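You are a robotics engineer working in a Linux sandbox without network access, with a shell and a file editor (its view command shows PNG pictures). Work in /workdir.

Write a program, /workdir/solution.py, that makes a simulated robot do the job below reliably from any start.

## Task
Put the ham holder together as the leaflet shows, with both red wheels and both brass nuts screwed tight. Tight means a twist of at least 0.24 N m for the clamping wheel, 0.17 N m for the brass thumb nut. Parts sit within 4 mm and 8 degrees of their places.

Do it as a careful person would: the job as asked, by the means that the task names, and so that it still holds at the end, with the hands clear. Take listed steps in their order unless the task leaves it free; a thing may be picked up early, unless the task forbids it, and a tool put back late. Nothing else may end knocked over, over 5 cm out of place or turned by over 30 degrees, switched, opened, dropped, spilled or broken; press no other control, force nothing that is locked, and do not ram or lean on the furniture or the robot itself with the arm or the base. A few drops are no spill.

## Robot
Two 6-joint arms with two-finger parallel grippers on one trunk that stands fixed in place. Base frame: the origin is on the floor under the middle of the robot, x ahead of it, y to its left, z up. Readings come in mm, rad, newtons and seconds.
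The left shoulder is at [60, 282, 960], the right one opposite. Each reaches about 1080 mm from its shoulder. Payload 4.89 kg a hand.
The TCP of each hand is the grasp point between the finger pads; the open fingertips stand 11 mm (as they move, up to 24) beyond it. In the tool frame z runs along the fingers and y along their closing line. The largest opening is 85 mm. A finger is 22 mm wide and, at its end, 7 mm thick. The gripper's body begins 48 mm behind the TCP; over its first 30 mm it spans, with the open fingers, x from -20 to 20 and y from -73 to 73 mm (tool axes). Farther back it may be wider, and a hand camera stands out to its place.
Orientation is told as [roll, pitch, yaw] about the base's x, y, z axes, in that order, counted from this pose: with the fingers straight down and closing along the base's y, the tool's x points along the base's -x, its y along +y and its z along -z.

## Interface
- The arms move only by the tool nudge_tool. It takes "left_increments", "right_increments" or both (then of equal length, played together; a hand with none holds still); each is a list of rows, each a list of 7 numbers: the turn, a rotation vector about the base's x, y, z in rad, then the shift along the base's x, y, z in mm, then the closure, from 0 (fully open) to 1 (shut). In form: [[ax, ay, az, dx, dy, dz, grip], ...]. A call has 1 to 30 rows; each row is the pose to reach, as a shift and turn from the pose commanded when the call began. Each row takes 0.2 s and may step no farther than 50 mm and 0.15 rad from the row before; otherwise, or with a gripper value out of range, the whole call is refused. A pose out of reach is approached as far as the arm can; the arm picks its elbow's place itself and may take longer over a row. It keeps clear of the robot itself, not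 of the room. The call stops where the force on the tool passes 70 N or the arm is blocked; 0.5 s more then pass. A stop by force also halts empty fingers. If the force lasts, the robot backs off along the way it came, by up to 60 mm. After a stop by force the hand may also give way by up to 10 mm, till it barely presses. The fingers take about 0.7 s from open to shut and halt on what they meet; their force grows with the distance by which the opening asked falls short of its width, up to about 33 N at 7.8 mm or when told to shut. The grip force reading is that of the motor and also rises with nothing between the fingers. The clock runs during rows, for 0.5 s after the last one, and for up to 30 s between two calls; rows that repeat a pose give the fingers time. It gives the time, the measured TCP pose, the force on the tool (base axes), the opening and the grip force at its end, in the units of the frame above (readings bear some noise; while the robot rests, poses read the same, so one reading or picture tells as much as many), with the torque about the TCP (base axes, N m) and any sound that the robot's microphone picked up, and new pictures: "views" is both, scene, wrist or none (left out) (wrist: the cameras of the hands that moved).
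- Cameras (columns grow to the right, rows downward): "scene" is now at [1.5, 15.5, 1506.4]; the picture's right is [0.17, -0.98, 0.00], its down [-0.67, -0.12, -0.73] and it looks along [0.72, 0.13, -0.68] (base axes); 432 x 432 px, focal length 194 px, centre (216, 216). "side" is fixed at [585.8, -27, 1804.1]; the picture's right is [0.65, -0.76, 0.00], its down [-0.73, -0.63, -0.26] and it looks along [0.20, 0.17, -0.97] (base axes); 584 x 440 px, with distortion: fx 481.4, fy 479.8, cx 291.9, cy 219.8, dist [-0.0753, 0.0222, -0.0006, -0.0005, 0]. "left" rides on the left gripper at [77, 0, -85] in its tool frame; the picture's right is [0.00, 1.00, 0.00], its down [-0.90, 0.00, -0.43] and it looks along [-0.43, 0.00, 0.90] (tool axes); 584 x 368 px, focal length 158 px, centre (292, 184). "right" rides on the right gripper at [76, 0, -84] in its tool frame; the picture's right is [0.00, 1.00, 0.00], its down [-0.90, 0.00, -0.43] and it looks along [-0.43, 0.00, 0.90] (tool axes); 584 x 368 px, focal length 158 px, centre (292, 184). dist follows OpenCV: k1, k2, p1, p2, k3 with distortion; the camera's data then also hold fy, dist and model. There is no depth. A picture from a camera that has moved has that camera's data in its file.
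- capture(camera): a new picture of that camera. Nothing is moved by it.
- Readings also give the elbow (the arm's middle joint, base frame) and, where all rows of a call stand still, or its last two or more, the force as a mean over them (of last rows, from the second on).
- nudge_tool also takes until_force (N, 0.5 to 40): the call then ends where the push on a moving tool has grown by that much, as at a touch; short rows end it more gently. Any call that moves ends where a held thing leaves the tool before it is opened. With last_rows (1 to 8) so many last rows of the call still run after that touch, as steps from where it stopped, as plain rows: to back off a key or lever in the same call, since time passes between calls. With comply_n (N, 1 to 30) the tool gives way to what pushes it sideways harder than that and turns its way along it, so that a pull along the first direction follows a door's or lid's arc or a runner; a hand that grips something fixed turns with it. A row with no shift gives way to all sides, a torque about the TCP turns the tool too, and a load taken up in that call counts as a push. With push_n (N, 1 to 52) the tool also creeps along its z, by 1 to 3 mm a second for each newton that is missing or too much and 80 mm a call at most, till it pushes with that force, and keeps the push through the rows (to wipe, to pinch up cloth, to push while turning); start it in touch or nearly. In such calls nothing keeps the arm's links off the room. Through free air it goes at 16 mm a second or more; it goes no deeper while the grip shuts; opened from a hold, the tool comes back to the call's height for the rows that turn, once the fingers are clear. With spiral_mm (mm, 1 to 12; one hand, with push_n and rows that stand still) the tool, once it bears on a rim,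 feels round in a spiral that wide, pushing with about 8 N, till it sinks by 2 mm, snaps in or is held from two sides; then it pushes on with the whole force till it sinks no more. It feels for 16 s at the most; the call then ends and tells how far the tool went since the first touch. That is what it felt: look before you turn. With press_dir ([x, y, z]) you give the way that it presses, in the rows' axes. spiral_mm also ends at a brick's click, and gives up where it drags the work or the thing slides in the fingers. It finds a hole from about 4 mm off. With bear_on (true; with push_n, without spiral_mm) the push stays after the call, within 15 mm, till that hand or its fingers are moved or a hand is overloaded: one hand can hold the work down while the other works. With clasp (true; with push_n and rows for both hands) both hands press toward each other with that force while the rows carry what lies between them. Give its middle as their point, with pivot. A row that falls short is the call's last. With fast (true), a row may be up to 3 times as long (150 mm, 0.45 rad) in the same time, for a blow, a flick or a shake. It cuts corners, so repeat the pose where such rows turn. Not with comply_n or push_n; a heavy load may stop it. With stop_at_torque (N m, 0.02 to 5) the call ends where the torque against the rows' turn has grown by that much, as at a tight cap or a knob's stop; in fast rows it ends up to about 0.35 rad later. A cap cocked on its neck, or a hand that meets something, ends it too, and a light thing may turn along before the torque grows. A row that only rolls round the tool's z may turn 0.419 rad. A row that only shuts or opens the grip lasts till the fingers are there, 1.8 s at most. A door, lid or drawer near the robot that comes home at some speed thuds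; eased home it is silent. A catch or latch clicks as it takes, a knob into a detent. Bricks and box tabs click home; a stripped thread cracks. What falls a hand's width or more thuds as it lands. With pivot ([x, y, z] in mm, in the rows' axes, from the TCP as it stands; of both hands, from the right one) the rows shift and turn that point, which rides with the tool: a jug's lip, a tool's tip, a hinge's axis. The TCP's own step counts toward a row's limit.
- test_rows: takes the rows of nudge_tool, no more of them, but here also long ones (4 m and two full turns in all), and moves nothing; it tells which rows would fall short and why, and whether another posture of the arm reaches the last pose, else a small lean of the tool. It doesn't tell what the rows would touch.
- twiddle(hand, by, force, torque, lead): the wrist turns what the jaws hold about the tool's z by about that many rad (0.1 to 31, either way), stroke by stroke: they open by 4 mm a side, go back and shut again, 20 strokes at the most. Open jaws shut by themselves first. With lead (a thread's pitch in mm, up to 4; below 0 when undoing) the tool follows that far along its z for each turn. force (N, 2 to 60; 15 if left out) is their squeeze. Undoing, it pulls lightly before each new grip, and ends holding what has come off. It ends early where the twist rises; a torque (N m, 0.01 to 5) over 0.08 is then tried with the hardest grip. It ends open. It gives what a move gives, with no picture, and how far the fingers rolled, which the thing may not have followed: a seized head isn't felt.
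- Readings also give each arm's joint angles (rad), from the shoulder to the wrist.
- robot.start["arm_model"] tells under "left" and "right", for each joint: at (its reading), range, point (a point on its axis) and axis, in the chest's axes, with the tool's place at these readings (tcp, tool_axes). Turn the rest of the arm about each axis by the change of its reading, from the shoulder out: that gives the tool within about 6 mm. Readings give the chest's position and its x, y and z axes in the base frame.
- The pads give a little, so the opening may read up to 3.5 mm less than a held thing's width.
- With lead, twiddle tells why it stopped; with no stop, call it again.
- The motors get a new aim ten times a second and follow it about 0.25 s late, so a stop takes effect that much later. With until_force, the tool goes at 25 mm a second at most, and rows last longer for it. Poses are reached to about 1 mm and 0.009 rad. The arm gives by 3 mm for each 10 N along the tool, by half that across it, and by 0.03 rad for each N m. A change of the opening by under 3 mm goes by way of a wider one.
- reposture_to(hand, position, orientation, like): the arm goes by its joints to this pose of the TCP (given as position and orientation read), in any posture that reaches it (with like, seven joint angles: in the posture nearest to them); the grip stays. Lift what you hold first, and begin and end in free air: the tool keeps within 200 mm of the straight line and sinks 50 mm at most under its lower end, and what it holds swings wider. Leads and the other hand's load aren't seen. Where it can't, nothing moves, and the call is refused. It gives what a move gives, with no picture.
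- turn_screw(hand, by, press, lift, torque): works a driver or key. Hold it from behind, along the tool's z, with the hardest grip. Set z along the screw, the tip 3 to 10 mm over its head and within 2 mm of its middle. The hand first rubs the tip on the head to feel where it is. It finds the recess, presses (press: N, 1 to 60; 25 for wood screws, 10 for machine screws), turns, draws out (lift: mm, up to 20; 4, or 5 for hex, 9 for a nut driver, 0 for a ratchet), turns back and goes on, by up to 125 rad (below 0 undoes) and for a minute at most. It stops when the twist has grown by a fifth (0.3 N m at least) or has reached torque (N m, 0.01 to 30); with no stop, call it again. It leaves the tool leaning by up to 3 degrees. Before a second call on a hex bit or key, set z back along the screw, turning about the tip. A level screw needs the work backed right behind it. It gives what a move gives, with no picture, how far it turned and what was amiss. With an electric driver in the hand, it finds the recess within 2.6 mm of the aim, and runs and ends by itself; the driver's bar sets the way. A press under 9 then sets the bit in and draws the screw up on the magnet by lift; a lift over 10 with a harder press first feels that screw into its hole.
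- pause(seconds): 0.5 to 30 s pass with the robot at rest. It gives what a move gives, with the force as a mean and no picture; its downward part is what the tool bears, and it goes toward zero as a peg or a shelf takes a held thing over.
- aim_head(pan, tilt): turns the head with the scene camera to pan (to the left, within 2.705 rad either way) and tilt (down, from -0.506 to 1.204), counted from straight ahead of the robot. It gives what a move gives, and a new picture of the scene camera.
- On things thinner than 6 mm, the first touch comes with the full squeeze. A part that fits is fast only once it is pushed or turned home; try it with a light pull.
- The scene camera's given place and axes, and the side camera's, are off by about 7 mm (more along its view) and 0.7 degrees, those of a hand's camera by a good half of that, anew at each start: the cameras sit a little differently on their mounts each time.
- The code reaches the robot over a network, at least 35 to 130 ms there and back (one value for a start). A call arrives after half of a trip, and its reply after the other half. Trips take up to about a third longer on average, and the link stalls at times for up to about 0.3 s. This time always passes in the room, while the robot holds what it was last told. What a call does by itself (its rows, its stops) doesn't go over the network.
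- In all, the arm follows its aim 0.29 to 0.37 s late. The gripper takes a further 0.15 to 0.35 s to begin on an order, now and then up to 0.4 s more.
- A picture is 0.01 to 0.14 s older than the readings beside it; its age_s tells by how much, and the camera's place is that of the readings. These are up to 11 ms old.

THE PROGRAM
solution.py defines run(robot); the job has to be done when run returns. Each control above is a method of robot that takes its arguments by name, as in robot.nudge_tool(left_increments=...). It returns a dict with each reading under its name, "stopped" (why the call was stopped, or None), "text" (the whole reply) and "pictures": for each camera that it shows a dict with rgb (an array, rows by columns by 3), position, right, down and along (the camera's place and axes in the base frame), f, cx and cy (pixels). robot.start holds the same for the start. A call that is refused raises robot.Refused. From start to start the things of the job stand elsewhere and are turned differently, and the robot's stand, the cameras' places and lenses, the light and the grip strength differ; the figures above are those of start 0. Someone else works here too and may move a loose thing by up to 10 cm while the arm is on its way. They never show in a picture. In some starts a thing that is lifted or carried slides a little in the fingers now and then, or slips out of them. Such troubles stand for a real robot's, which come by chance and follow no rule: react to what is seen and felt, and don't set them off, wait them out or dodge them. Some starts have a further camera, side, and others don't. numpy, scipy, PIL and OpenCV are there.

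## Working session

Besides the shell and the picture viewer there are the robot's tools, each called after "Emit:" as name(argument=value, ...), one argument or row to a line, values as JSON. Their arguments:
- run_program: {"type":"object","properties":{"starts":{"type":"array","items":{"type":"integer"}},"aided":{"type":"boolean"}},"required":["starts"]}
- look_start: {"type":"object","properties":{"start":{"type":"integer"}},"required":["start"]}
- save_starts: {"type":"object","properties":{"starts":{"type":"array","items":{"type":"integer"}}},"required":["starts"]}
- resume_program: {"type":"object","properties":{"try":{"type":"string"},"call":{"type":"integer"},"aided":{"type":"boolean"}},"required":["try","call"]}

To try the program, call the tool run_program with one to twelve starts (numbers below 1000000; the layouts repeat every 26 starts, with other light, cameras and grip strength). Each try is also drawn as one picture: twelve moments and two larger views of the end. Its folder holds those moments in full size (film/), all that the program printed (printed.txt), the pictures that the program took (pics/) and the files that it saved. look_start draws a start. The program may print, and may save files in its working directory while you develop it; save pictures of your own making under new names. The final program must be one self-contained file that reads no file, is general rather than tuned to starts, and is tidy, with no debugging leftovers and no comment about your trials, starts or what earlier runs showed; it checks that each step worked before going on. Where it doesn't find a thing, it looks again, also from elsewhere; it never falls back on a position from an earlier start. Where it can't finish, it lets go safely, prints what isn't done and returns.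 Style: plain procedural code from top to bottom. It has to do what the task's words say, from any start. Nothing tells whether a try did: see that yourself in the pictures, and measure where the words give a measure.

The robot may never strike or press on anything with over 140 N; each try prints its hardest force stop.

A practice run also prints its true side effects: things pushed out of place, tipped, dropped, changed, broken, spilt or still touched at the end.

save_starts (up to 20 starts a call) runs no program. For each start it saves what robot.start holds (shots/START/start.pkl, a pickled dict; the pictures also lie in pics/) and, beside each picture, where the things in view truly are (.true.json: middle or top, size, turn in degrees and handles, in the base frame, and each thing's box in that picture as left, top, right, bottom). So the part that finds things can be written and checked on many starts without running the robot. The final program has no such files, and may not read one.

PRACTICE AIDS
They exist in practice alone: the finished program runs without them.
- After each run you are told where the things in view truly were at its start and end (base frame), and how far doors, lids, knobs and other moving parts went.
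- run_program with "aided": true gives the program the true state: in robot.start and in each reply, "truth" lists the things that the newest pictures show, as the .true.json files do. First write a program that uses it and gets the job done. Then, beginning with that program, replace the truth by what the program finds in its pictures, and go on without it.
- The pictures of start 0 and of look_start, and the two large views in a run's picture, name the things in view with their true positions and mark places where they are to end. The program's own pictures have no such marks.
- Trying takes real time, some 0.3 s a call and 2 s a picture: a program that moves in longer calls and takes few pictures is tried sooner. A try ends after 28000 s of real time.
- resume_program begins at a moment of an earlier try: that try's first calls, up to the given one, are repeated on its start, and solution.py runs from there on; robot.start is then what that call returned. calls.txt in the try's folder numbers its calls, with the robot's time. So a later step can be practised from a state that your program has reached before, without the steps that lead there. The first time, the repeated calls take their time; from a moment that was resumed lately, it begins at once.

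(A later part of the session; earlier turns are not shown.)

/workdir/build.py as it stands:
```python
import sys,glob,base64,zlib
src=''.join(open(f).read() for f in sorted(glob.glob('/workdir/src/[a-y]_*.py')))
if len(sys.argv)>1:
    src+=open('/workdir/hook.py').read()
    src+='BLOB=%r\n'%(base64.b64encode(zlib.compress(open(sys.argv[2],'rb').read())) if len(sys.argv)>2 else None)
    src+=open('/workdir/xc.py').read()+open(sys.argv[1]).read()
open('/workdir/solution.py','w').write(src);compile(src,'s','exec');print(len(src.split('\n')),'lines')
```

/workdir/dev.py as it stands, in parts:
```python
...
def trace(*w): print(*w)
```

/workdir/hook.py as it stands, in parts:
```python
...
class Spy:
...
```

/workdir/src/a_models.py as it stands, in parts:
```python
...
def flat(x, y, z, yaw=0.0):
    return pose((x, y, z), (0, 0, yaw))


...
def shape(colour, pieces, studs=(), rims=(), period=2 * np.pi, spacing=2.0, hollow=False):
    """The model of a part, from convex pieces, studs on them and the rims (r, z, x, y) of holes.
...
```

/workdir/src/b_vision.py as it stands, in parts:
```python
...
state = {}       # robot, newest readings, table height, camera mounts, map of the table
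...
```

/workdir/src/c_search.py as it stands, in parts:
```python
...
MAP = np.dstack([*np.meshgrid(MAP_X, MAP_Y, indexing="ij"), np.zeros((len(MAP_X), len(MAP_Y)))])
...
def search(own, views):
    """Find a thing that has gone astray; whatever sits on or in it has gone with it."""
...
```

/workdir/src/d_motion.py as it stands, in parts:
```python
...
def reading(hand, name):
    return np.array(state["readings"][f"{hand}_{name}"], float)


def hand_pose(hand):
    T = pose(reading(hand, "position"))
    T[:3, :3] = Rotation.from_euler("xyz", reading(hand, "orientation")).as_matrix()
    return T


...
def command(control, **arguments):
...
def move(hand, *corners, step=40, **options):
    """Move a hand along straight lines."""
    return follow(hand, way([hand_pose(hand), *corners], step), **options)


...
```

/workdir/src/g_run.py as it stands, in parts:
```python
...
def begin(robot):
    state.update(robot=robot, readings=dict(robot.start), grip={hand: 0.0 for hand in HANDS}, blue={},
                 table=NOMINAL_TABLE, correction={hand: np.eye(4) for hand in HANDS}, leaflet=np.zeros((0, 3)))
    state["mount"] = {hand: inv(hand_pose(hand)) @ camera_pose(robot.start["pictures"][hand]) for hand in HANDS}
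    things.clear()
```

```bash
cd /workdir && cat > x10.py <<'E'
def run(robot):
    begin(Spy(robot));state['over_table']=np.ones(MAP.shape[:2],bool)
    move('left',flat(865,430,1000,1.57))
    def go(d,r=(0,0,0),**k):
        command('nudge_tool',left_increments=[[*map(float,r),*map(float,d),0.0]],**k);H=hand_pose('left');return np.r_[H[:3,3],np.degrees(reading('left','orientation')),reading('left','joint angles')*1000]
    f=open('q.txt','w')
    for name,d,r,n in(('z',(0,0,-0.5),(0,0,0),16),('x',(0.25,0,0),(0,0,0),12),('y',(0,0.25,0),(0,0,0),12),('rest',(0,0,0),(0,0,0),3),('yaw',(0,0,0),(0,0,0.003),8),('Z',(0,0,-5),(0,0,0),8)):
        print(name,file=f)
        for i in range(n): print(np.round(go(d,r),2).tolist(),file=f)
    f.close()
E
python3 build.py x10.py
```

```text
1657 lines
```

Emit:
run_program(
  starts=[0],
  aided=true,
)

```text
start 0: the program ran to its end; ended at 57 s after 60 calls; force stops 0; side effects: none; picture: runs/033_start0/film.png
truly, at the start (base frame, mm): ham holder board middle [881.0, 204.0, 824.0], turned -94.0 degrees; fat dish middle [890.0, 521.0, 748.0], turned -98.0 degrees; ham cradle middle [718.0, 510.0, 763.0], turned -73.0 degrees; wooden post middle [943.0, -137.0, 795.0], turned -91.0 degrees; dowel middle [751.0, 284.0, 760.0], turned -101.0 degrees; cross arm middle [776.0, -176.0, 772.0], turned -56.0 degrees; hoof saddle middle [766.0, -50.0, 753.0], turned -87.0 degrees; clamp bar middle [709.0, 61.0, 750.0], turned 34.0 degrees; clamping wheel middle [685.0, 340.0, 750.0], turned -66.0 degrees; brass thumb nut middle [660.0, 232.0, 748.0], turned -105.0 degrees; clamping wheel middle [746.0, 342.0, 750.0], turned -97.0 degrees; brass thumb nut middle [703.0, 170.0, 748.0], turned -91.0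 degrees; dowel holder middle [751.0, 284.0, 750.0], turned -101.0 degrees
truly, at the end (base frame, mm): ham holder board middle [881.0, 204.0, 824.0], turned -94.0 degrees; fat dish middle [890.0, 521.0, 748.0], turned -98.0 degrees; ham cradle middle [718.0, 510.0, 763.0], turned -73.0 degrees; wooden post middle [943.0, -137.0, 795.0], turned -91.0 degrees; dowel middle [751.0, 284.0, 760.0], turned -101.0 degrees; cross arm middle [776.0, -176.0, 772.0], turned -56.0 degrees; hoof saddle middle [766.0, -50.0, 753.0], turned -87.0 degrees; clamp bar middle [709.0, 61.0, 750.0], turned 34.0 degrees; clamping wheel middle [685.0, 340.0, 750.0], turned -66.0 degrees; brass thumb nut middle [660.0, 232.0, 748.0], turned -105.0 degrees; clamping wheel middle [746.0, 342.0, 750.0], turned -97.0 degrees; brass thumb nut middle [703.0, 170.0, 748.0], turned -91.0 degrees; dowel holder middle [751.0, 284.0, 750.0], turned -101.0 degrees; leaflet middle [1141.0, 125.0, 873.0], turned -96.0 degrees
```

```bash
cd /workdir && cat runs/033*/q.txt | cut -d, -f1-6
```

```text
z
[864.6, 430.7, 998.8, 0.0, 0.0, 89.9
[864.6, 430.7, 998.9, 0.0, 0.0, 89.9
[864.7, 430.6, 997.9, 0.0, 0.0, 89.9
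[864.7, 429.5, 998.1, 0.0, 0.0, 89.9
[864.7, 429.5, 998.0, 0.0, 0.0, 89.9
[864.6, 430.4, 997.0, 0.0, 0.0, 89.9
[864.6, 430.3, 997.0, 0.0, 0.0, 89.9
[864.5, 430.4, 995.8, 0.0, 0.0, 89.9
[865.4, 430.3, 995.1, 0.0, 0.0, 89.9
[865.4, 430.3, 995.2, 0.0, 0.0, 89.9
[865.5, 429.6, 993.9, 0.0, 0.0, 89.9
[865.4, 429.7, 993.4, 0.0, 0.0, 89.9
[865.5, 429.7, 993.4, 0.0, 0.0, 89.9
[865.5, 429.7, 993.4, 0.0, 0.0, 89.9
[865.4, 429.7, 992.4, 0.0, 0.0, 89.9
[865.5, 429.7, 992.4, 0.0, 0.0, 89.9
x
[865.5, 429.7, 992.4, 0.0, 0.0, 89.9
[865.5, 429.7, 992.4, 0.0, 0.0, 89.9
[866.5, 429.8, 992.4, 0.0, 0.0, 89.9
[866.5, 429.7, 991.5, 0.0, 0.0, 89.9
[866.6, 429.7, 991.5, 0.0, 0.0, 89.9
[866.5, 429.7, 991.5, 0.0, 0.0, 89.9
[866.6, 429.8, 991.5, 0.0, 0.0, 89.9
[867.4, 430.0, 991.8, 0.0, 0.0, 89.9
[867.4, 429.7, 992.8, 0.0, 0.0, 89.9
[867.4, 429.8, 992.7, 0.0, 0.0, 89.9
[868.4, 431.1, 992.6, 0.0, 0.0, 89.9
[868.4, 431.0, 992.6, 0.0, 0.0, 89.9
y
[868.4, 431.0, 992.6, 0.0, 0.0, 89.9
[868.4, 431.1, 992.6, 0.0, 0.0, 89.9
[868.4, 431.1, 992.6, 0.0, 0.0, 89.9
[867.3, 430.7, 992.5, 0.0, 0.0, 89.9
[867.3, 430.7, 992.5, 0.0, 0.0, 89.9
[867.3, 430.8, 992.5, 0.0, 0.0, 89.9
[867.3, 430.9, 991.6, 0.0, 0.0, 89.9
[867.3, 430.9, 991.6, 0.0, 0.0, 89.9
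[867.3, 430.9, 991.7, 0.0, 0.0, 89.9
[867.1, 431.8, 991.9, 0.0, 0.0, 89.9
[867.1, 431.8, 991.9, 0.0, 0.0, 89.9
[867.1, 431.8, 991.9, 0.0, 0.0, 89.9
rest
[867.1, 431.8, 991.9, 0.0, 0.0, 89.9
[867.1, 431.8, 991.9, 0.0, 0.0, 89.9
[867.1, 431.8, 991.9, 0.0, 0.0, 89.9
yaw
[866.9, 432.7, 991.9, 0.0, 0.0, 89.9
[867.8, 432.9, 992.0, 0.0, 0.0, 90.41
[867.8, 432.9, 991.8, 0.0, 0.0, 90.41
[867.8, 432.9, 991.8, 0.0, 0.0, 90.41
[867.8, 432.9, 991.9, 0.0, 0.0, 90.93
[867.8, 432.9, 991.9, 0.0, 0.0, 90.93
[867.8, 432.9, 991.9, 0.0, 0.0, 90.93
[867.8, 432.9, 991.9, 0.0, 0.0, 91.39
Z
[867.8, 432.8, 986.5, 0.0, 0.0, 91.39
[867.7, 432.7, 981.9, 0.0, 0.0, 91.39
[866.9, 432.6, 976.6, 0.0, 0.0, 91.39
[866.9, 432.4, 972.7, 0.0, 0.0, 91.39
[867.1, 432.5, 967.2, 0.0, 0.0, 91.39
[867.0, 432.3, 961.9, 0.0, 0.0, 91.39
[867.1, 432.4, 956.5, 0.0, 0.0, 91.39
[867.2, 432.5, 951.5, 0.0, 0.0, 91.39
```

```bash
cd /workdir && cat > pushes.py <<'E'
import sys,glob,re
part=sys.argv[1]
for f in sorted(sum([glob.glob(f'runs/{r}_*/trace.txt') for r in sys.argv[2:]],[])):
    cur=None;out=[]
    for l in open(f):
        m=re.match(r'\[\d+ t=\d+ r=\d+\] (\S+( \d)?)$',l.strip())
        if m: cur=m.group(1)
        if cur and cur.startswith(part):
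            m=re.search(r'  push (\S+)',l)
            if m: out.append(str(round(float(m.group(1)))))
            if 'blocked' in l: out.append('BLK')
            if 'TROUBLE' in l: out.append('TR')
            if 'hover' in l: out.append('|')
    print(f.split('/')[1],' '.join(out))
E
for p in post saddle bar arm; do echo $p; python3 pushes.py $p 030 032 | awk 'NF>1'; done
```

```text
post
030_start1 | 141 133 82 32 6
030_start2 | 143 93 42 6
030_start5 | 140 91 40 5
030_start6 | 140 133 128 77 29 5
030_start9 TR TR TR TR TR TR TR TR
032_start10 | 141 133 128 78 28 4
032_start11 | 141 132 130 131 82 32 5
032_start12 | 141 91 41 5
032_start13 | 141 91 41 5 6
032_start14 | 141 90 41 4
032_start2 | 142 131 129 132 84 35 16 6
032_start23 TR TR TR TR TR TR TR TR
032_start3 | 142 133 129 78 29 4
032_start4 | 140 90 40 4
032_start7 | 141 132 129 131 82 32 5
032_start8 | BLK 64 14 4 5 4 6 4 5 3 5
032_start9 TR TR TR TR TR TR TR TR
saddle
030_start1 | 41 4
030_start5 | 40 4
030_start6 | 40 4
032_start10 | 39 4
032_start11 | BLK 0
032_start12 TR | BLK | BLK TR TR TR TR TR TR TR
032_start13 | 40 5
032_start14 | 40 4
032_start2 | BLK -1
032_start4 | BLK 0
032_start8 | BLK 0
bar
030_start1 | 14 5
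030_start5 | 14 5
030_start6 | BLK -2
032_start10 TR | 14 5
032_start11 | BLK 0
032_start13 | BLK -1 TR TR TR TR TR TR TR TR
032_start14 | 14 5
032_start2 | 15 6
032_start4 | 15 4
032_start8 | BLK 0
arm
030_start1 | BLK | 31 4
030_start5 | 32 4
030_start6 | 31 5
032_start10 | 31 22 15 19 15 15 16 16 16 17 TR | 30 22 16 8 2 6 3 5 2 5
032_start11 | 31 12 12 12 11 11 11 10 8 6
032_start12 | 31 18 14 17 16 17 16 17 16 16 TR | 31 5
032_start13 | 30 17 14 18 16 17 15 16 15 16 TR | 31 5
032_start14 | 32 4
032_start2 | BLK TR | 30 13 10 14 12 15 12 12 12 12 11 10 7 5
032_start3 | 31 15 12 14 12 14 11 13 11 10 8 5
032_start4 | 31 5
032_start7 TR | 32 19 14 17 16 17 17 18 17 18 TR | BLK 14 18 14 17 14 17 14 16 13 16 TR | 31 20 15 17 16 20 16 17 16 17 TR | BLK | 31 17 14 18 16 17 16 18 17 17 TR TR | BLK | BLK 9 10 9 9 11 9 9 9 6 8 6 9 9 9 9 8 8 8 8 7 7 7 8 8 8 7 7 7 7 7 8 8 7 7 7 8 7 7 7 7 7 7 TR | BLK 10 12 11 11 11 12 11 7 7 7 7 8 7 7 7 7 TR
032_start8 | 32 5
```

```bash
cd /workdir && for s in 9 23 12 13 4 7; do echo == $s; sed -n '/\] post$/,$p' runs/032_start$s/trace.txt | grep -A9 -m1 "shift" | sed 's/ t=[0-9]* r=[0-9]*//' | cut -c1-130 | grep -v "flipped\|seen"; done; grep -A12 "^9[0-9] .* r n=" runs/032_start9/calls.log | head -0; grep " r n=" runs/032_start9/calls.log | tail -22 | head -14 | sed 's/stopped in row/STOP/' | cut -c1-230
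```

```text
== 9
[143]  shift right [1061.99  -80.54] [862.  66.] [ 57.3  -44.12]
[150]   gap 42.3 35.7 [-0.5 -0.3  2.4]
[151]   in fingers 0.1 [-1.19  2.14  0.  ] 0.75
[151] TROUBLE post: it does not sit in the fingers as it should
[151] post
[154] TROUBLE post: the right hand did not get through: it fell short
[154] post
[156] TROUBLE post: the right hand did not get through: None
== 23
[153]  shift right [1042.31 -124.1 ] [862.  66.] [ 57.3  -37.82]
[159]   gap 40.4 23.2 [-0.5 -0.2  0.3]
[160]   in fingers 0.44 [-2.21  0.74  0.  ] 3.62
[160] TROUBLE post: it does not sit in the fingers as it should
[160] post
[163] TROUBLE post: the right hand did not get through: None
[163] post
[165] TROUBLE post: the right hand did not get through: None
== 12
[148]  shift left [1037.61  -63.29] [880. 102.] [57.3  12.61]
[153]   gap 40.1 33.3 [-0.3 -0.2  0.3]
[154]   in fingers 0.96 [ 2.97 -2.7   0.  ] 0.1
[156]   hold 0.96 [ 0.15 -0.3 ] free 0.95 0.17 [ 0.17 -0.26  0.25] 0.05 40.1
[158]   down [-0.18  0.    0.05]
== 13
[143]  shift left [ 996.2  -145.11] [862.  66.] [57.3  18.91]
[148]   gap 40.2 25.4 [ 0.1 -0.6 -1.2]
[149]   in fingers 0.95 [ 3.96 -5.48 -0.  ] -0.41
[151]   hold 0.95 [-0.18 -0.17] free 0.95 0.5 [-0.28 -0.15 -0.01] 0.12 40.2
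[153]   down [0.78 0.21 0.2 ]
== 4
[146]  shift left [980.82 -76.26] [844.  48.] [45.  0.]
[151]   gap 39.9 33.3 [0.  0.1 0.6]
[152]   in fingers 0.92 [-0.29 -0.61  0.  ] 0.14
[154]   hold 0.92 [-0.25 -0.25] free 0.95 1.51 [ 0.1  -0.27 -0.37] 0.77 39.9
[156]   down [ 1.1  -0.76  0.42]
== 7
[198]  shift left [ 963.95 -152.72] [844.  48.] [45.84  0.  ]
[205]   gap 40.3 28.4 [-0.1  0.5  0.4]
[206]   in fingers 0.98 [-0.19 -0.26 -0.  ] -0.2
[208]   hold 0.98 [-0.14 -0.12] free 0.93 4.06 [ 0.39 -0.18 -2.46] 1.65 40.3
[210]   down [-0.94 -0.99 -0.01]
2 4.6 nudge r n=10 [ -0.28  -0.12  -0.79  93.8   -6.1  -97.6    0.  ] {} -> [ 759.6 -260.2  959.4] [-12.32 -12.32 -44.23] F[0.2 0.1 0.3] T[ 0.02 -0.03 -0.02] gap 85.2 0.1 
5 8.2 nudge r n=9 [  0.12  -0.25   0.83 180.4  130.3    0.8    0.  ] {} -> [ 940.3 -129.5  958.9] [ -0.17 -22.69  -0.4 ] F[ 0.2  0.9 -0.4] T[ 0.05 -0.01  0.03] gap 85.2 0.3 
8 12.1 nudge r n=10 [   0.1     0.24    0.94 -160.3   109.7     1.      0.  ] {} -> [779.4 -20.8 961.4] [ 11.17 -13.29  50.31] F[ 0.  -0.7 -0.2] T[ 0.01  0.   -0.02] gap 85.2 0.0 
11 16.3 nudge r n=12 [  -0.28    0.13   -0.89 -239.6  -278.9    58.7     0.  ] {} -> [ 539.8 -299.  1019.7] [ 0.   -0.11  0.29] F[ 0.  -0.1  0.1] T[ 0.   -0.02 -0.01] gap 85.2 0.0 
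145 275.5 nudge r n=24 [   1.09    0.55   -1.99  483.13  140.08 -176.65    0.  ] {} -> [1023.9 -159.1  842.8] [  -0.29   57.41 -126.8 ] F[-0.1 -0.3  0.4] T[0.   0.02 0.06] gap 85.2 0.1 
147 276.6 nudge r n=1 [-0.    0.    0.    0.29  2.25  0.25  0.  ] {} -> [1024.3 -155.8  843.2] [  -0.4   57.3 -126.8] F[-0.4 -1.4  0.8] T[-0.04  0.03 -0.01] gap 85.2 0.1 
148 279.6 nudge r n=8 [ -0.    -0.     0.01  29.68  39.71 -32.57   0.  ] {'until_force': 5} -> [1053.8 -117.   811.5] [   0.69   57.18 -125.82] F[ 0.1 -0.4  0.1] T[0.   0.   0.01] gap 85.2 0.1 
149 280.5 nudge r n=1 [-0.   -0.    0.    0.18  0.91 -0.87  0.  ] {} -> [1053.7 -116.2  810.4] [   0.8    57.18 -125.82] F[-0.6 -0.3 -0.8] T[ 0.02 -0.01  0.02] gap 85.2 0.1 
150 283.1 nudge r n=2 [0. 0. 0. 0. 0. 0. 1.] {} -> [1053.8 -116.8  811.2] [   0.52   57.41 -125.99] F[-0.5 -0.3  2.4] T[-0.06 -0.11  0.  ] gap 42.3 35.7 
152 284.7 nudge r n=2 [0.   0.   0.   0.   0.   0.   0.36] {} -> [1053.5 -115.6  810.3] [   0.52   57.41 -125.99] F[ 0.2  0.6 -0.3] T[ 0.01 -0.03 -0.01] gap 54.5 0.0 
153 286.9 nudge r n=6 [  0.    -0.     0.   -20.1  -27.06  21.54   0.36] {'until_force': 10} -> [1033.3 -142.8  831.7] [   0.57   57.41 -125.88] F[-1.   0.2 -0.4] T[ 0.02  0.03 -0.01] gap 54.5 0.0 
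154 289.1 nudge r n=28 [ -1.27  -1.01   2.42 -97.96  70.    97.48   0.  ] {} -> [1020.6 -133.9  928.9] [  -0.63   49.27 -106.8 ] F[0.2 0.2 0.4] T[-0.02 -0.04 -0.01] gap 85.2 0.1 
155 291.4 nudge r n=6 [  0.    -0.    -0.    -8.34 -29.15  26.1    0.  ] {'until_force': 10} -> [1012.1 -163.3  955.5] [  -0.63   49.27 -106.8 ] F[0.8 0.2 0.8] T[ 0.02  0.   -0.01] gap 85.2 0.0 
156 292.3 nudge r n=23 [ -0.88  -0.99   2.23 -76.76  90.5  -26.32   0.  ] {} -> [1009.5 -161.1  954.6] [  -0.57   47.78 -103.71] F[ 0.3  0.2 -0.4] T[-0.01 -0.02 -0.05] gap 85.2 0.0 
```

```bash
cd /workdir && sed -n '153,158p' runs/032_start9/calls.txt | cut -c1-400; grep "^15[4-9] \|^16[0-3] " runs/032_start9/calls.log | cut -c1-250; grep " r n=" runs/032_start23/calls.log | sed -n '5,16p' | cut -c1-200
```

```text
153 286.9 s nudge_tool
154 289.1 s nudge_tool
155 291.4 s nudge_tool
156 292.3 s nudge_tool
157 294.6 s nudge_tool
158 295.7 s nudge_tool
154 289.1 nudge r n=28 [ -1.27  -1.01   2.42 -97.96  70.    97.48   0.  ] {} -> [1020.6 -133.9  928.9] [  -0.63   49.27 -106.8 ] F[0.2 0.2 0.4] T[-0.02 -0.04 -0.01] gap 85.2 0.1 
155 291.4 nudge r n=6 [  0.    -0.    -0.    -8.34 -29.15  26.1    0.  ] {'until_force': 10} -> [1012.1 -163.3  955.5] [  -0.63   49.27 -106.8 ] F[0.8 0.2 0.8] T[ 0.02  0.   -0.01] gap 85.2 0.0 
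156 292.3 nudge r n=23 [ -0.88  -0.99   2.23 -76.76  90.5  -26.32   0.  ] {} -> [1009.5 -161.1  954.6] [  -0.57   47.78 -103.71] F[ 0.3  0.2 -0.4] T[-0.01 -0.02 -0.05] gap 85.2 0.0 
157 294.6 nudge r n=6 [ -0.     0.    -0.    -9.18 -28.65  26.88   0.  ] {'until_force': 10} -> [ 999.9 -189.9  981.2] [  -0.57   47.78 -103.71] F[ 0.8  0.1 -0.1] T[-0.02  0.    0.01] gap 85.2 0.1 
158 295.7 nudge r n=23 [ -0.83  -0.98   2.2  -64.56 117.1  -52.02   0.  ] {} -> [ 997.4 -188.3  981.4] [  -0.4    46.7  -101.18] F[-0.9  0.1  1.1] T[-0.03  0.01  0.01] gap 85.2 0.0 
159 297.9 nudge r n=6 [ -0.    -0.     0.   -11.71 -27.88  27.43   0.  ] {'until_force': 10} -> [ 985.8 -215.7 1008.8] [  -0.57   46.7  -101.18] F[-0.8  0.7  0.8] T[ 0.01 -0.01  0.  ] gap 85.2 0.1 
160 299.1 nudge r n=24 [ -0.79  -0.97   2.17 -50.46 142.9  -79.62   0.  ] {} -> [ 981.1 -212.8 1008.4] [  0.    45.66 -97.8 ] F[ 0.  -0.1 -0.6] T[ 0.   -0.01 -0.02] gap 85.2 0.1 
161 300.2 nudge r n=24 [ -0.75  -0.95   2.13 -45.76 140.   -79.22   0.  ] {} -> [ 971.7 -209.2 1008.5] [  0.29  44.92 -95.4 ] F[ 0.1 -0.1  0.3] T[0.01 0.   0.01] gap 85.2 0.0 
162 301.6 nudge r n=23 [ -0.72  -0.94   2.1  -36.36 136.4  -79.32   0.  ] {} -> [ 964.8 -207.  1006.9] [  0.23  44.29 -93.51] F[ 0.6 -0.4  0.3] T[0.   0.02 0.02] gap 85.2 0.0 
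163 302.8 nudge r n=23 [ -0.69  -0.94   2.08 -29.46 134.2  -77.72   0.  ] {} -> [ 958.6 -204.  1007. ] [  0.29  43.32 -91.73] F[ 0.1  0.5 -0.6] T[-0.04  0.01 -0.04] gap 85.2 0.1 
155 305.6 nudge r n=22 [   0.97    0.65   -1.77  482.37   88.36 -176.71    0.  ] {} -> [1020.8 -207.7  844. ] [  -0.52   57.3  -112.7 ] F[ 0.2 -0.8  0.6] T[0.   0.   0.01] gap 85.2 0.1 
157 309.1 nudge r n=8 [ -0.    -0.    -0.    19.03  46.59 -33.32   0.  ] {'until_force': 5} -> [1038.9 -161.8  809.8] [   0.29   57.41 -112.01] F[-0.7  0.5  0.5] T[ 0.03 -0.04 -0.04] gap 85.2 0.1 
158 310.1 nudge r n=1 [-0.   -0.    0.    0.93  0.69  0.88  0.  ] {} -> [1039.7 -161.6  810.5] [   0.17   57.41 -112.13] F[-0.4 -1.  -0.5] T[-0.01 -0.02 -0.01] gap 85.2 0.2 
159 312.7 nudge r n=2 [0. 0. 0. 0. 0. 0. 1.] {} -> [1039.8 -161.8  810. ] [   0.69   57.52 -111.78] F[-0.5 -0.2  0.3] T[ 0.03 -0.02  0.03] gap 40.4 23.2 
161 314.7 nudge r n=2 [0.   0.   0.   0.   0.   0.   0.39] {} -> [1039.8 -161.8  810. ] [   0.69   57.52 -111.78] F[0.2 0.3 0.3] T[0.   0.   0.02] gap 52.1 0.0 
162 317.1 nudge r n=6 [  0.    -0.     0.   -12.97 -31.15  21.48   0.39] {'until_force': 10} -> [1028.8 -192.3  832. ] [   0.69   57.58 -111.78] F[-0.5  0.4 -0.5] T[ 0.03  0.01 -0.02] gap 52.1 0.1 
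163 319.1 nudge r n=27 [ -1.08  -1.1    2.23 -82.06  90.95  97.23   0.  ] {} -> [1020.4 -185.3  929. ] [   0.23   52.6  -102.39] F[-0.1 -0.5 -0.3] T[ 0.   -0.01  0.01] gap 85.3 0.0 
164 321.6 nudge r n=6 [  0.     0.    -0.    -8.52 -30.8   24.3    0.  ] {'until_force': 10} -> [1013.7 -217.5  953.8] [   0.23   52.6  -102.5 ] F[-0.3  0.3  0.1] T[ 0.   -0.03 -0.01] gap 85.3 0.0 
165 323.1 nudge r n=24 [ -0.88  -1.06   2.15 -66.96 116.15 -24.57   0.  ] {} -> [1009.5 -215.6  953.5] [   0.     52.02 -100.38] F[-0.1  0.4 -0.6] T[ 0.01 -0.02  0.  ] gap 85.3 0.0 
166 325.5 nudge r n=6 [  0.     0.    -0.   -11.29 -30.1   24.61   0.  ] {'until_force': 10} -> [ 997.6 -244.3  978.3] [  -0.11   52.02 -100.38] F[-0.3  0.2  1.5] T[ 0.02 -0.02 -0.02] gap 85.3 0.1 
167 326.8 nudge r n=23 [ -0.85  -1.06   2.12 -50.86 142.95 -49.07   0.  ] {} -> [ 995.1 -241.5  978.1] [  0.29  50.59 -97.92] F[-0.5 -0.4 -0.4] T[ 0.   -0.01 -0.01] gap 85.3 0.2 
168 329.3 nudge r n=6 [ -0.    -0.     0.   -13.73 -28.81  25.39   0.  ] {'until_force': 10} -> [ 982.  -272.1 1002.1] [  0.    50.59 -97.92] F[-0.3 -0.2  0.5] T[-0.05 -0.01  0.03] gap 85.3 0.0 
```

```bash
cd /workdir && c() { sed 's/ t=[0-9]* r=[0-9]*//' | cut -c1-150; }; echo == 3; sed -n '/\] wheel 2$/,$p' runs/032_start3/trace.txt | head -12 | c; tail -7 runs/032_start3/calls.log | cut -c1-220; echo == 13; sed -n '/\] bar$/,$p' runs/032_start13/trace.txt | head -24 | c; echo == 12;  sed -n '/\] saddle$/,$p' runs/032_start12/trace.txt | sed -n '6,32p' | c; echo == 7;  sed -n '/\] arm$/,$p' runs/032_start7/trace.txt | head -16 | c; grep -B3 "left the tool" runs/032_start7/calls.log | head -4 | cut -c1-220
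```

```text
== 3
[315] wheel 2
[315]  shift left [747.31 298.  ] [700. 408.] [20.  0.]
[318]   seen 0.95 [-0.17  0.17  0.  ] 0.92
[320]   gap 33.7 25.6 [ 0.6 -0.3 -0.1]
[321]   in fingers 0.91 [ 0.08  0.13 -0.  ] -0.0
[321] TROUBLE wheel 2: there is no free way for the hand
[321] wheel 2
[321] TROUBLE wheel 2: there is no free way for the hand
[321] wheel 2
[321] TROUBLE wheel 2: there is no free way for the hand
[321] wheel 2
[321] TROUBLE wheel 2: there is no free way for the hand
312 573.2 nudge l n=8 [-0.    0.   -0.   -0.24 -0.17 -9.34  1.  ] {'until_force': 9.0} -> [857.8 257.7 896. ] [-0.23 -0.17 90.93] F[0.5 0.3 2.4] T[0.03 0.06 0.  ] gap 40.0 25.8 stopped in row 8 (left hand): the force on 
313 574.8 nudge l n=2 [0.   0.   0.   0.   0.   0.   0.32] {} -> [858.  258.8 895.3] [-0.4   0.34 90.93] F[-0.2  0.4 -0.2] T[-0.02 -0.02 -0.02] gap 58.1 0.0 
314 576.4 nudge l n=4 [ 0.    0.   -0.   -0.32  0.26 45.    0.32] {} -> [856.4 259.1 940.6] [-0.4   0.34 90.93] F[ 0.4 -0.1 -0.2] T[ 0.04 -0.03  0.01] gap 58.1 0.0 
316 587.7 nudge l n=28 [  -0.02   -0.47    3.05 -106.13   15.69   90.      0.46] {} -> [ 751.1  274.8 1030.9] [  0.29  17.93 -92.19] F[-0.3 -0.4 -1.1] T[-0.01  0.01  0.02] gap 45.5 0.0 
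317 590.1 nudge l n=8 [   0.04   -0.     -0.37  -13.08    1.8  -220.08    0.46] {} -> [737.8 276.9 811.7] [   0.     19.94 -113.5 ] F[ 0.1 -0.1  0.2] T[0.   0.04 0.01] gap 45.5 0.0 
319 593.0 nudge l n=6 [  0.    -0.     0.     6.18  13.99 -43.16   0.46] {'until_force': 5} -> [744.6 290.6 768. ] [   0.11   19.94 -113.5 ] F[-0.6  0.5  0.4] T[ 0.   -0.02  0.01] gap 45.5 0.0 
320 595.3 nudge l n=2 [0. 0. 0. 0. 0. 0. 1.] {} -> [744.3 291.2 768.1] [   0.11   19.94 -113.5 ] F[ 0.6 -0.3 -0.1] T[-0.01 -0.04 -0.01] gap 33.7 25.6 
== 13
[402] bar
[404]   seen 0.8 [ 0.01 -0.63 -0.  ] 0.95
[409]   gap 27.5 25.9 [-1.7 -0.5  0.4]
[410]   in fingers 0.83 [-0.43  0.13 -0.  ] -0.01
[413]   hold 0.84 [-0.25  0.18] free 0.92 1.86 [-0.34  0.13 -1.48] -0.29 27.5
[413]   assembly 0.91 [-0.17  0.34 -0.  ] -0.04
[414]   hover [-0.42  0.52 19.8 ] [-0.06  0.17 -0.36]
[415]   blocked [ 0.18 -0.18 15.5 ]
     >> nudge_tool {'push_n': 8, 'spiral_mm': 4, 'press_dir': [0, 0, -1]} | 
[417]   hold 0.84 [ 0.31 -0.02] free 0.89 1.04 [-0.01  0.09  0.1 ] -0.67 27.7
[417]   entered [-3.53 -0.18 -1.2 ] 0.61
[418]   push -1.2 [-2.6  -1.5   9.    0.02  0.03  0.07]
[419]   bears False [-3.33 -0.08 -1.2 ]
[422]   assembly 0.48 [0.78 1.28 0.  ] -0.05
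[422] TROUBLE bar: the board is not where it was
[422] bar
[429]   search board 0.83 [864.44 448.71 738.99] [861.28 447.09 738.99]
[429]   search bar 0.61 [865.52 358.41 918.99] [828.54 255.95 738.99]
[435]   search bar 0.77 [865.52 358.41 918.99] [1044.01  352.24  738.99]
[435] TROUBLE bar: neither hand can get at it
[435] bar
[442]   search bar 0.5 [1044.01  352.24  738.99] [893.67 416.29 738.99]
[468]   search bar 0.27 [1044.01  352.24  738.99] [1092.47  147.94  738.99]
[468] TROUBLE bar: the bar is nowhere to be seen
== 12
[369]   seen 0.99 [0.17 0.23 0.  ] 0.92
[373]   gap 27.9 33.0 [ 0.1 -1.  -1. ]
[374]   in fingers 0.98 [-0.33  0.35 -0.  ] -0.01
[378]   hold 0.97 [ 0.05 -0.22] free 0.97 0.67 [ 0.   -0.22 -0.26] -0.3 27.9
[378]   assembly 0.87 [-0.1   0.07  0.  ] -0.0
[381]   hover [ 0.11  0.22 46.6 ] [-0.15  0.06 -0.  ]
[382]   blocked [ 0.21  0.32 43.7 ]
     >> nudge_tool {'push_n': 8, 'spiral_mm': 4, 'press_dir': [0, 0, -1]} | stopped in row 2 (left hand): it sank and bears again, or is held from two
[384]   hold 0.66 [-0.53  0.02] free 0.93 5.13 [-1.4   0.23 -0.06] -3.81 27.9
[384]   entered [ 1.19  0.31 -0.29] 5.23
[387]   hold 0.96 [-0.18 -0.46] free 0.95 0.46 [-0.21 -0.47  0.37] -0.06 27.9
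[387]   assembly 0.87 [ 0.04 -0.04  0.  ] 0.02
[390]   hover [ 0.21  0.51 46.21] [ 0.3  -0.4   0.02]
[391]   blocked [ 0.26  0.39 43.51]
     >> nudge_tool {'push_n': 8, 'spiral_mm': 4, 'press_dir': [0, 0, -1]} | stopped in row 2 (left hand): it sank and bears again, or is held from two
[393]   hold 0.34 [-1.35  0.63] free 0.91 12.12 [-2.89  0.14  0.66] -8.55 27.9
[393]   entered [ 1.72  1.44 35.76] 12.24
[396]   hold 0.57 [-0.48  0.16] free 0.9 7.89 [-2.26 -0.23 -0.55] -5.44 27.9
[396]   assembly 0.57 [-0.15 -0.16  0.  ] -0.06
[396] TROUBLE saddle: it has shifted too far in the fingers
[396] saddle
     >> nudge_tool {} | stopped in row 15 (left hand): the force on the tool passed its limit at 70 N (the readings are from after the stop); the comm
[398] TROUBLE saddle: the left hand did not get through: stopped in row 15 (left hand): the force on the tool passed its limit at 70 N (the readings a
[398] saddle
     >> nudge_tool {} | stopped in row 5 (left hand): the force on the tool passed its limit at 70 N (the readings are from after the stop); the comma
[399] TROUBLE saddle: the left hand did not get through: stopped in row 5 (left hand): the force on the tool passed its limit at 70 N (the readings ar
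[399] saddle
== 7
[270] arm
[272]   seen 0.94 [-0.35  0.39 -0.  ] 0.86
[276]   gap 39.9 28.5 [-0.5 -0.3  0.4]
[277]   in fingers 0.93 [0.24 0.02 0.  ] 0.11
     >> nudge_tool {} | stopped in row 8 (left hand): the held thing left the tool; the commanded pose is now the measured one
[278] TROUBLE arm: it has slipped out of the fingers
[278] arm
[287]   search arm 0.92 [ 764.06 -138.16  739.62] [ 765.69 -155.68  739.62]
[290]   seen 0.97 [-0.27  0.62 -0.  ] 0.88
[294]   gap 40.2 29.0 [0.4 0.  0.4]
[295]   in fingers 0.98 [-0.04  0.17  0.  ] -0.01
[299]   hold 0.78 [-0.21 -0.3 ] free 0.91 2.07 [-0.64 -0.34  0.35] -1.44 40.2
[299]   assembly 0.97 [-0.3   0.12 -0.  ] -0.04
[301]   hover [-0.25  0.2  37.27] [0.11 0.02 0.06]
[303]   hold 0.77 [-0.08  0.11] free 0.91 1.95 [-0.49  0.01  0.05] -1.55 40.2
[303]   entered [-0.04 -0.99 32.17] 0.16
274 481.0 nudge l n=6 [ -0.     0.    -0.    -0.86   0.32 -45.11   0.32] {'until_force': 5} -> [ 768.5 -122.6  763.3] [ 0.23  0.   92.42] F[-0.3 -0.8 -0.2] T[0.01 0.   0.02] gap 57.7 0.0 
275 482.0 nudge l n=1 [ 0.   -0.   -0.   -0.16 -1.98  1.89  0.32] {} -> [ 768.6 -124.6  765. ] [ 0.23  0.   92.42] F[ 0.4 -0.1  0. ] T[0.02 0.   0.01] gap 57.7 0.1 
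276 483.5 nudge l n=2 [0. 0. 0. 0. 0. 0. 1.] {} -> [ 768.5 -124.6  765. ] [ 0.23  0.   92.42] F[-0.5 -0.3  0.4] T[-0.01 -0.02  0.02] gap 39.9 28.5 
278 486.1 nudge l n=28 [ -0.    -0.     0.11  93.47 587.28 179.     1.  ] {} -> [ 763.1 -121.2  927.5] [ 0.    0.06 92.42] F[-0.3  0.3  0.3] T[ 0.01  0.03 -0.03] gap 0.1 22.9 stopped in row 8 (left hand): the held thing 
```

```bash
cd /workdir && python3 - <<'E'
import glob,re
for f in sorted(glob.glob('runs/03[02]_*/trace.txt')):
    out=[];last=None;n=0;tw=0
    for l in open(f):
        m=re.search(r'stroke (\S+) (\S+)',l)
        if m: last=float(m.group(1));n+=1
        m=re.search(r'twist \[(.*?)\] (\S+)',l)
        if m: tw+=1;t=m.group(1).split()
        m=re.search(r'placed (\S+) \[(.*?)\]',l)
        if m and last is not None: out.append(f"{last:.1f}/{n}/{tw}/{'+'.join(t)}");last=None;n=tw=0
    if out: print(f.split('/')[1],'  '.join(out))
E
grep -h "placed" runs/032*/trace.txt | awk '{print $5}' | sort | awk '{a[NR]=$1} END {print a[1],a[2],a[3],a[4],a[5],a[int(NR/2)]}'; grep -h "review" runs/032*/trace.txt | awk '{print $5,$6}' | sort | tr '\n' ';'
```

```text
030_start1 -0.2/8/1/0.65+0.46+0.39  0.1/8/18/0.51+0.35+0.36  -0.1/8/59/0.36+0.19+0.11  -0.2/8/32/0.35+0.19+0.16
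030_start2 -0.9/8/5/0.57+0.58+0.41
030_start5 0.1/8/60/0.55+0.48+0.51  0.0/8/14/0.49+0.33+0.3  -0.1/8/44/0.35+0.14+0.14  -0.2/8/22/0.37+0.25+0.16
030_start6 0.3/8/50/0.55+0.51+0.44  0.0/8/28/0.49+0.27+0.27  0.0/8/63/0.28+0.24+0.16  -0.0/8/57/0.32+0.25+0.15
030_start9 -0.9/8/10/0.55+0.5+0.37
032_start10 -1.1/8/4/0.61+0.56+0.52  0.1/8/19/0.59+0.49+0.27  -0.1/8/16/0.4+0.24+0.19  -0.1/8/16/0.45+0.26+0.16
032_start11 -1.1/8/11/0.52+0.47+0.4  0.1/8/14/0.56+0.51+0.31  -0.1/8/45/0.34+0.16+0.16  -0.1/8/41/0.35+0.27+0.18
032_start12 -0.4/8/4/0.66+0.68+0.52  -0.0/8/20/0.54+0.36+0.33
032_start13 -0.9/8/1/0.49+0.47+0.39  0.0/8/24/0.53+0.33+0.24
032_start14 -1.0/8/4/0.48+0.51+0.47  0.0/8/25/0.5+0.32+0.31  -0.1/8/61/0.31+0.19+0.14  -0.1/8/45/0.31+0.24+0.13
032_start2 -1.0/8/4/0.58+0.53+0.53  0.1/8/18/0.49+0.33+0.37  -0.1/8/16/0.45+0.27+0.18  -0.1/8/25/0.38+0.23+0.15
032_start23 -0.5/8/9/0.43+0.51+0.34
032_start3 0.3/8/51/0.62+0.59+0.49
032_start4 -1.2/8/1/0.49+0.49+0.39  0.0/8/27/0.58+0.33+0.2  -0.1/8/47/0.3+0.23+0.18  -0.2/8/62/0.31+0.15+0.17
032_start7 0.3/8/50/0.45+0.42+0.32
032_start8 -0.8/8/4/0.57+0.46+0.39  0.0/8/14/0.47+0.38+0.31  -0.1/8/17/0.39+0.2+0.22  -0.1/8/15/0.43+0.31+0.15
032_start9 -0.1/8/2/1.+1.01+0.95
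0.39 0.46 0.47 0.47 0.48 0.81
holder 0.54;nut 0.54;
```

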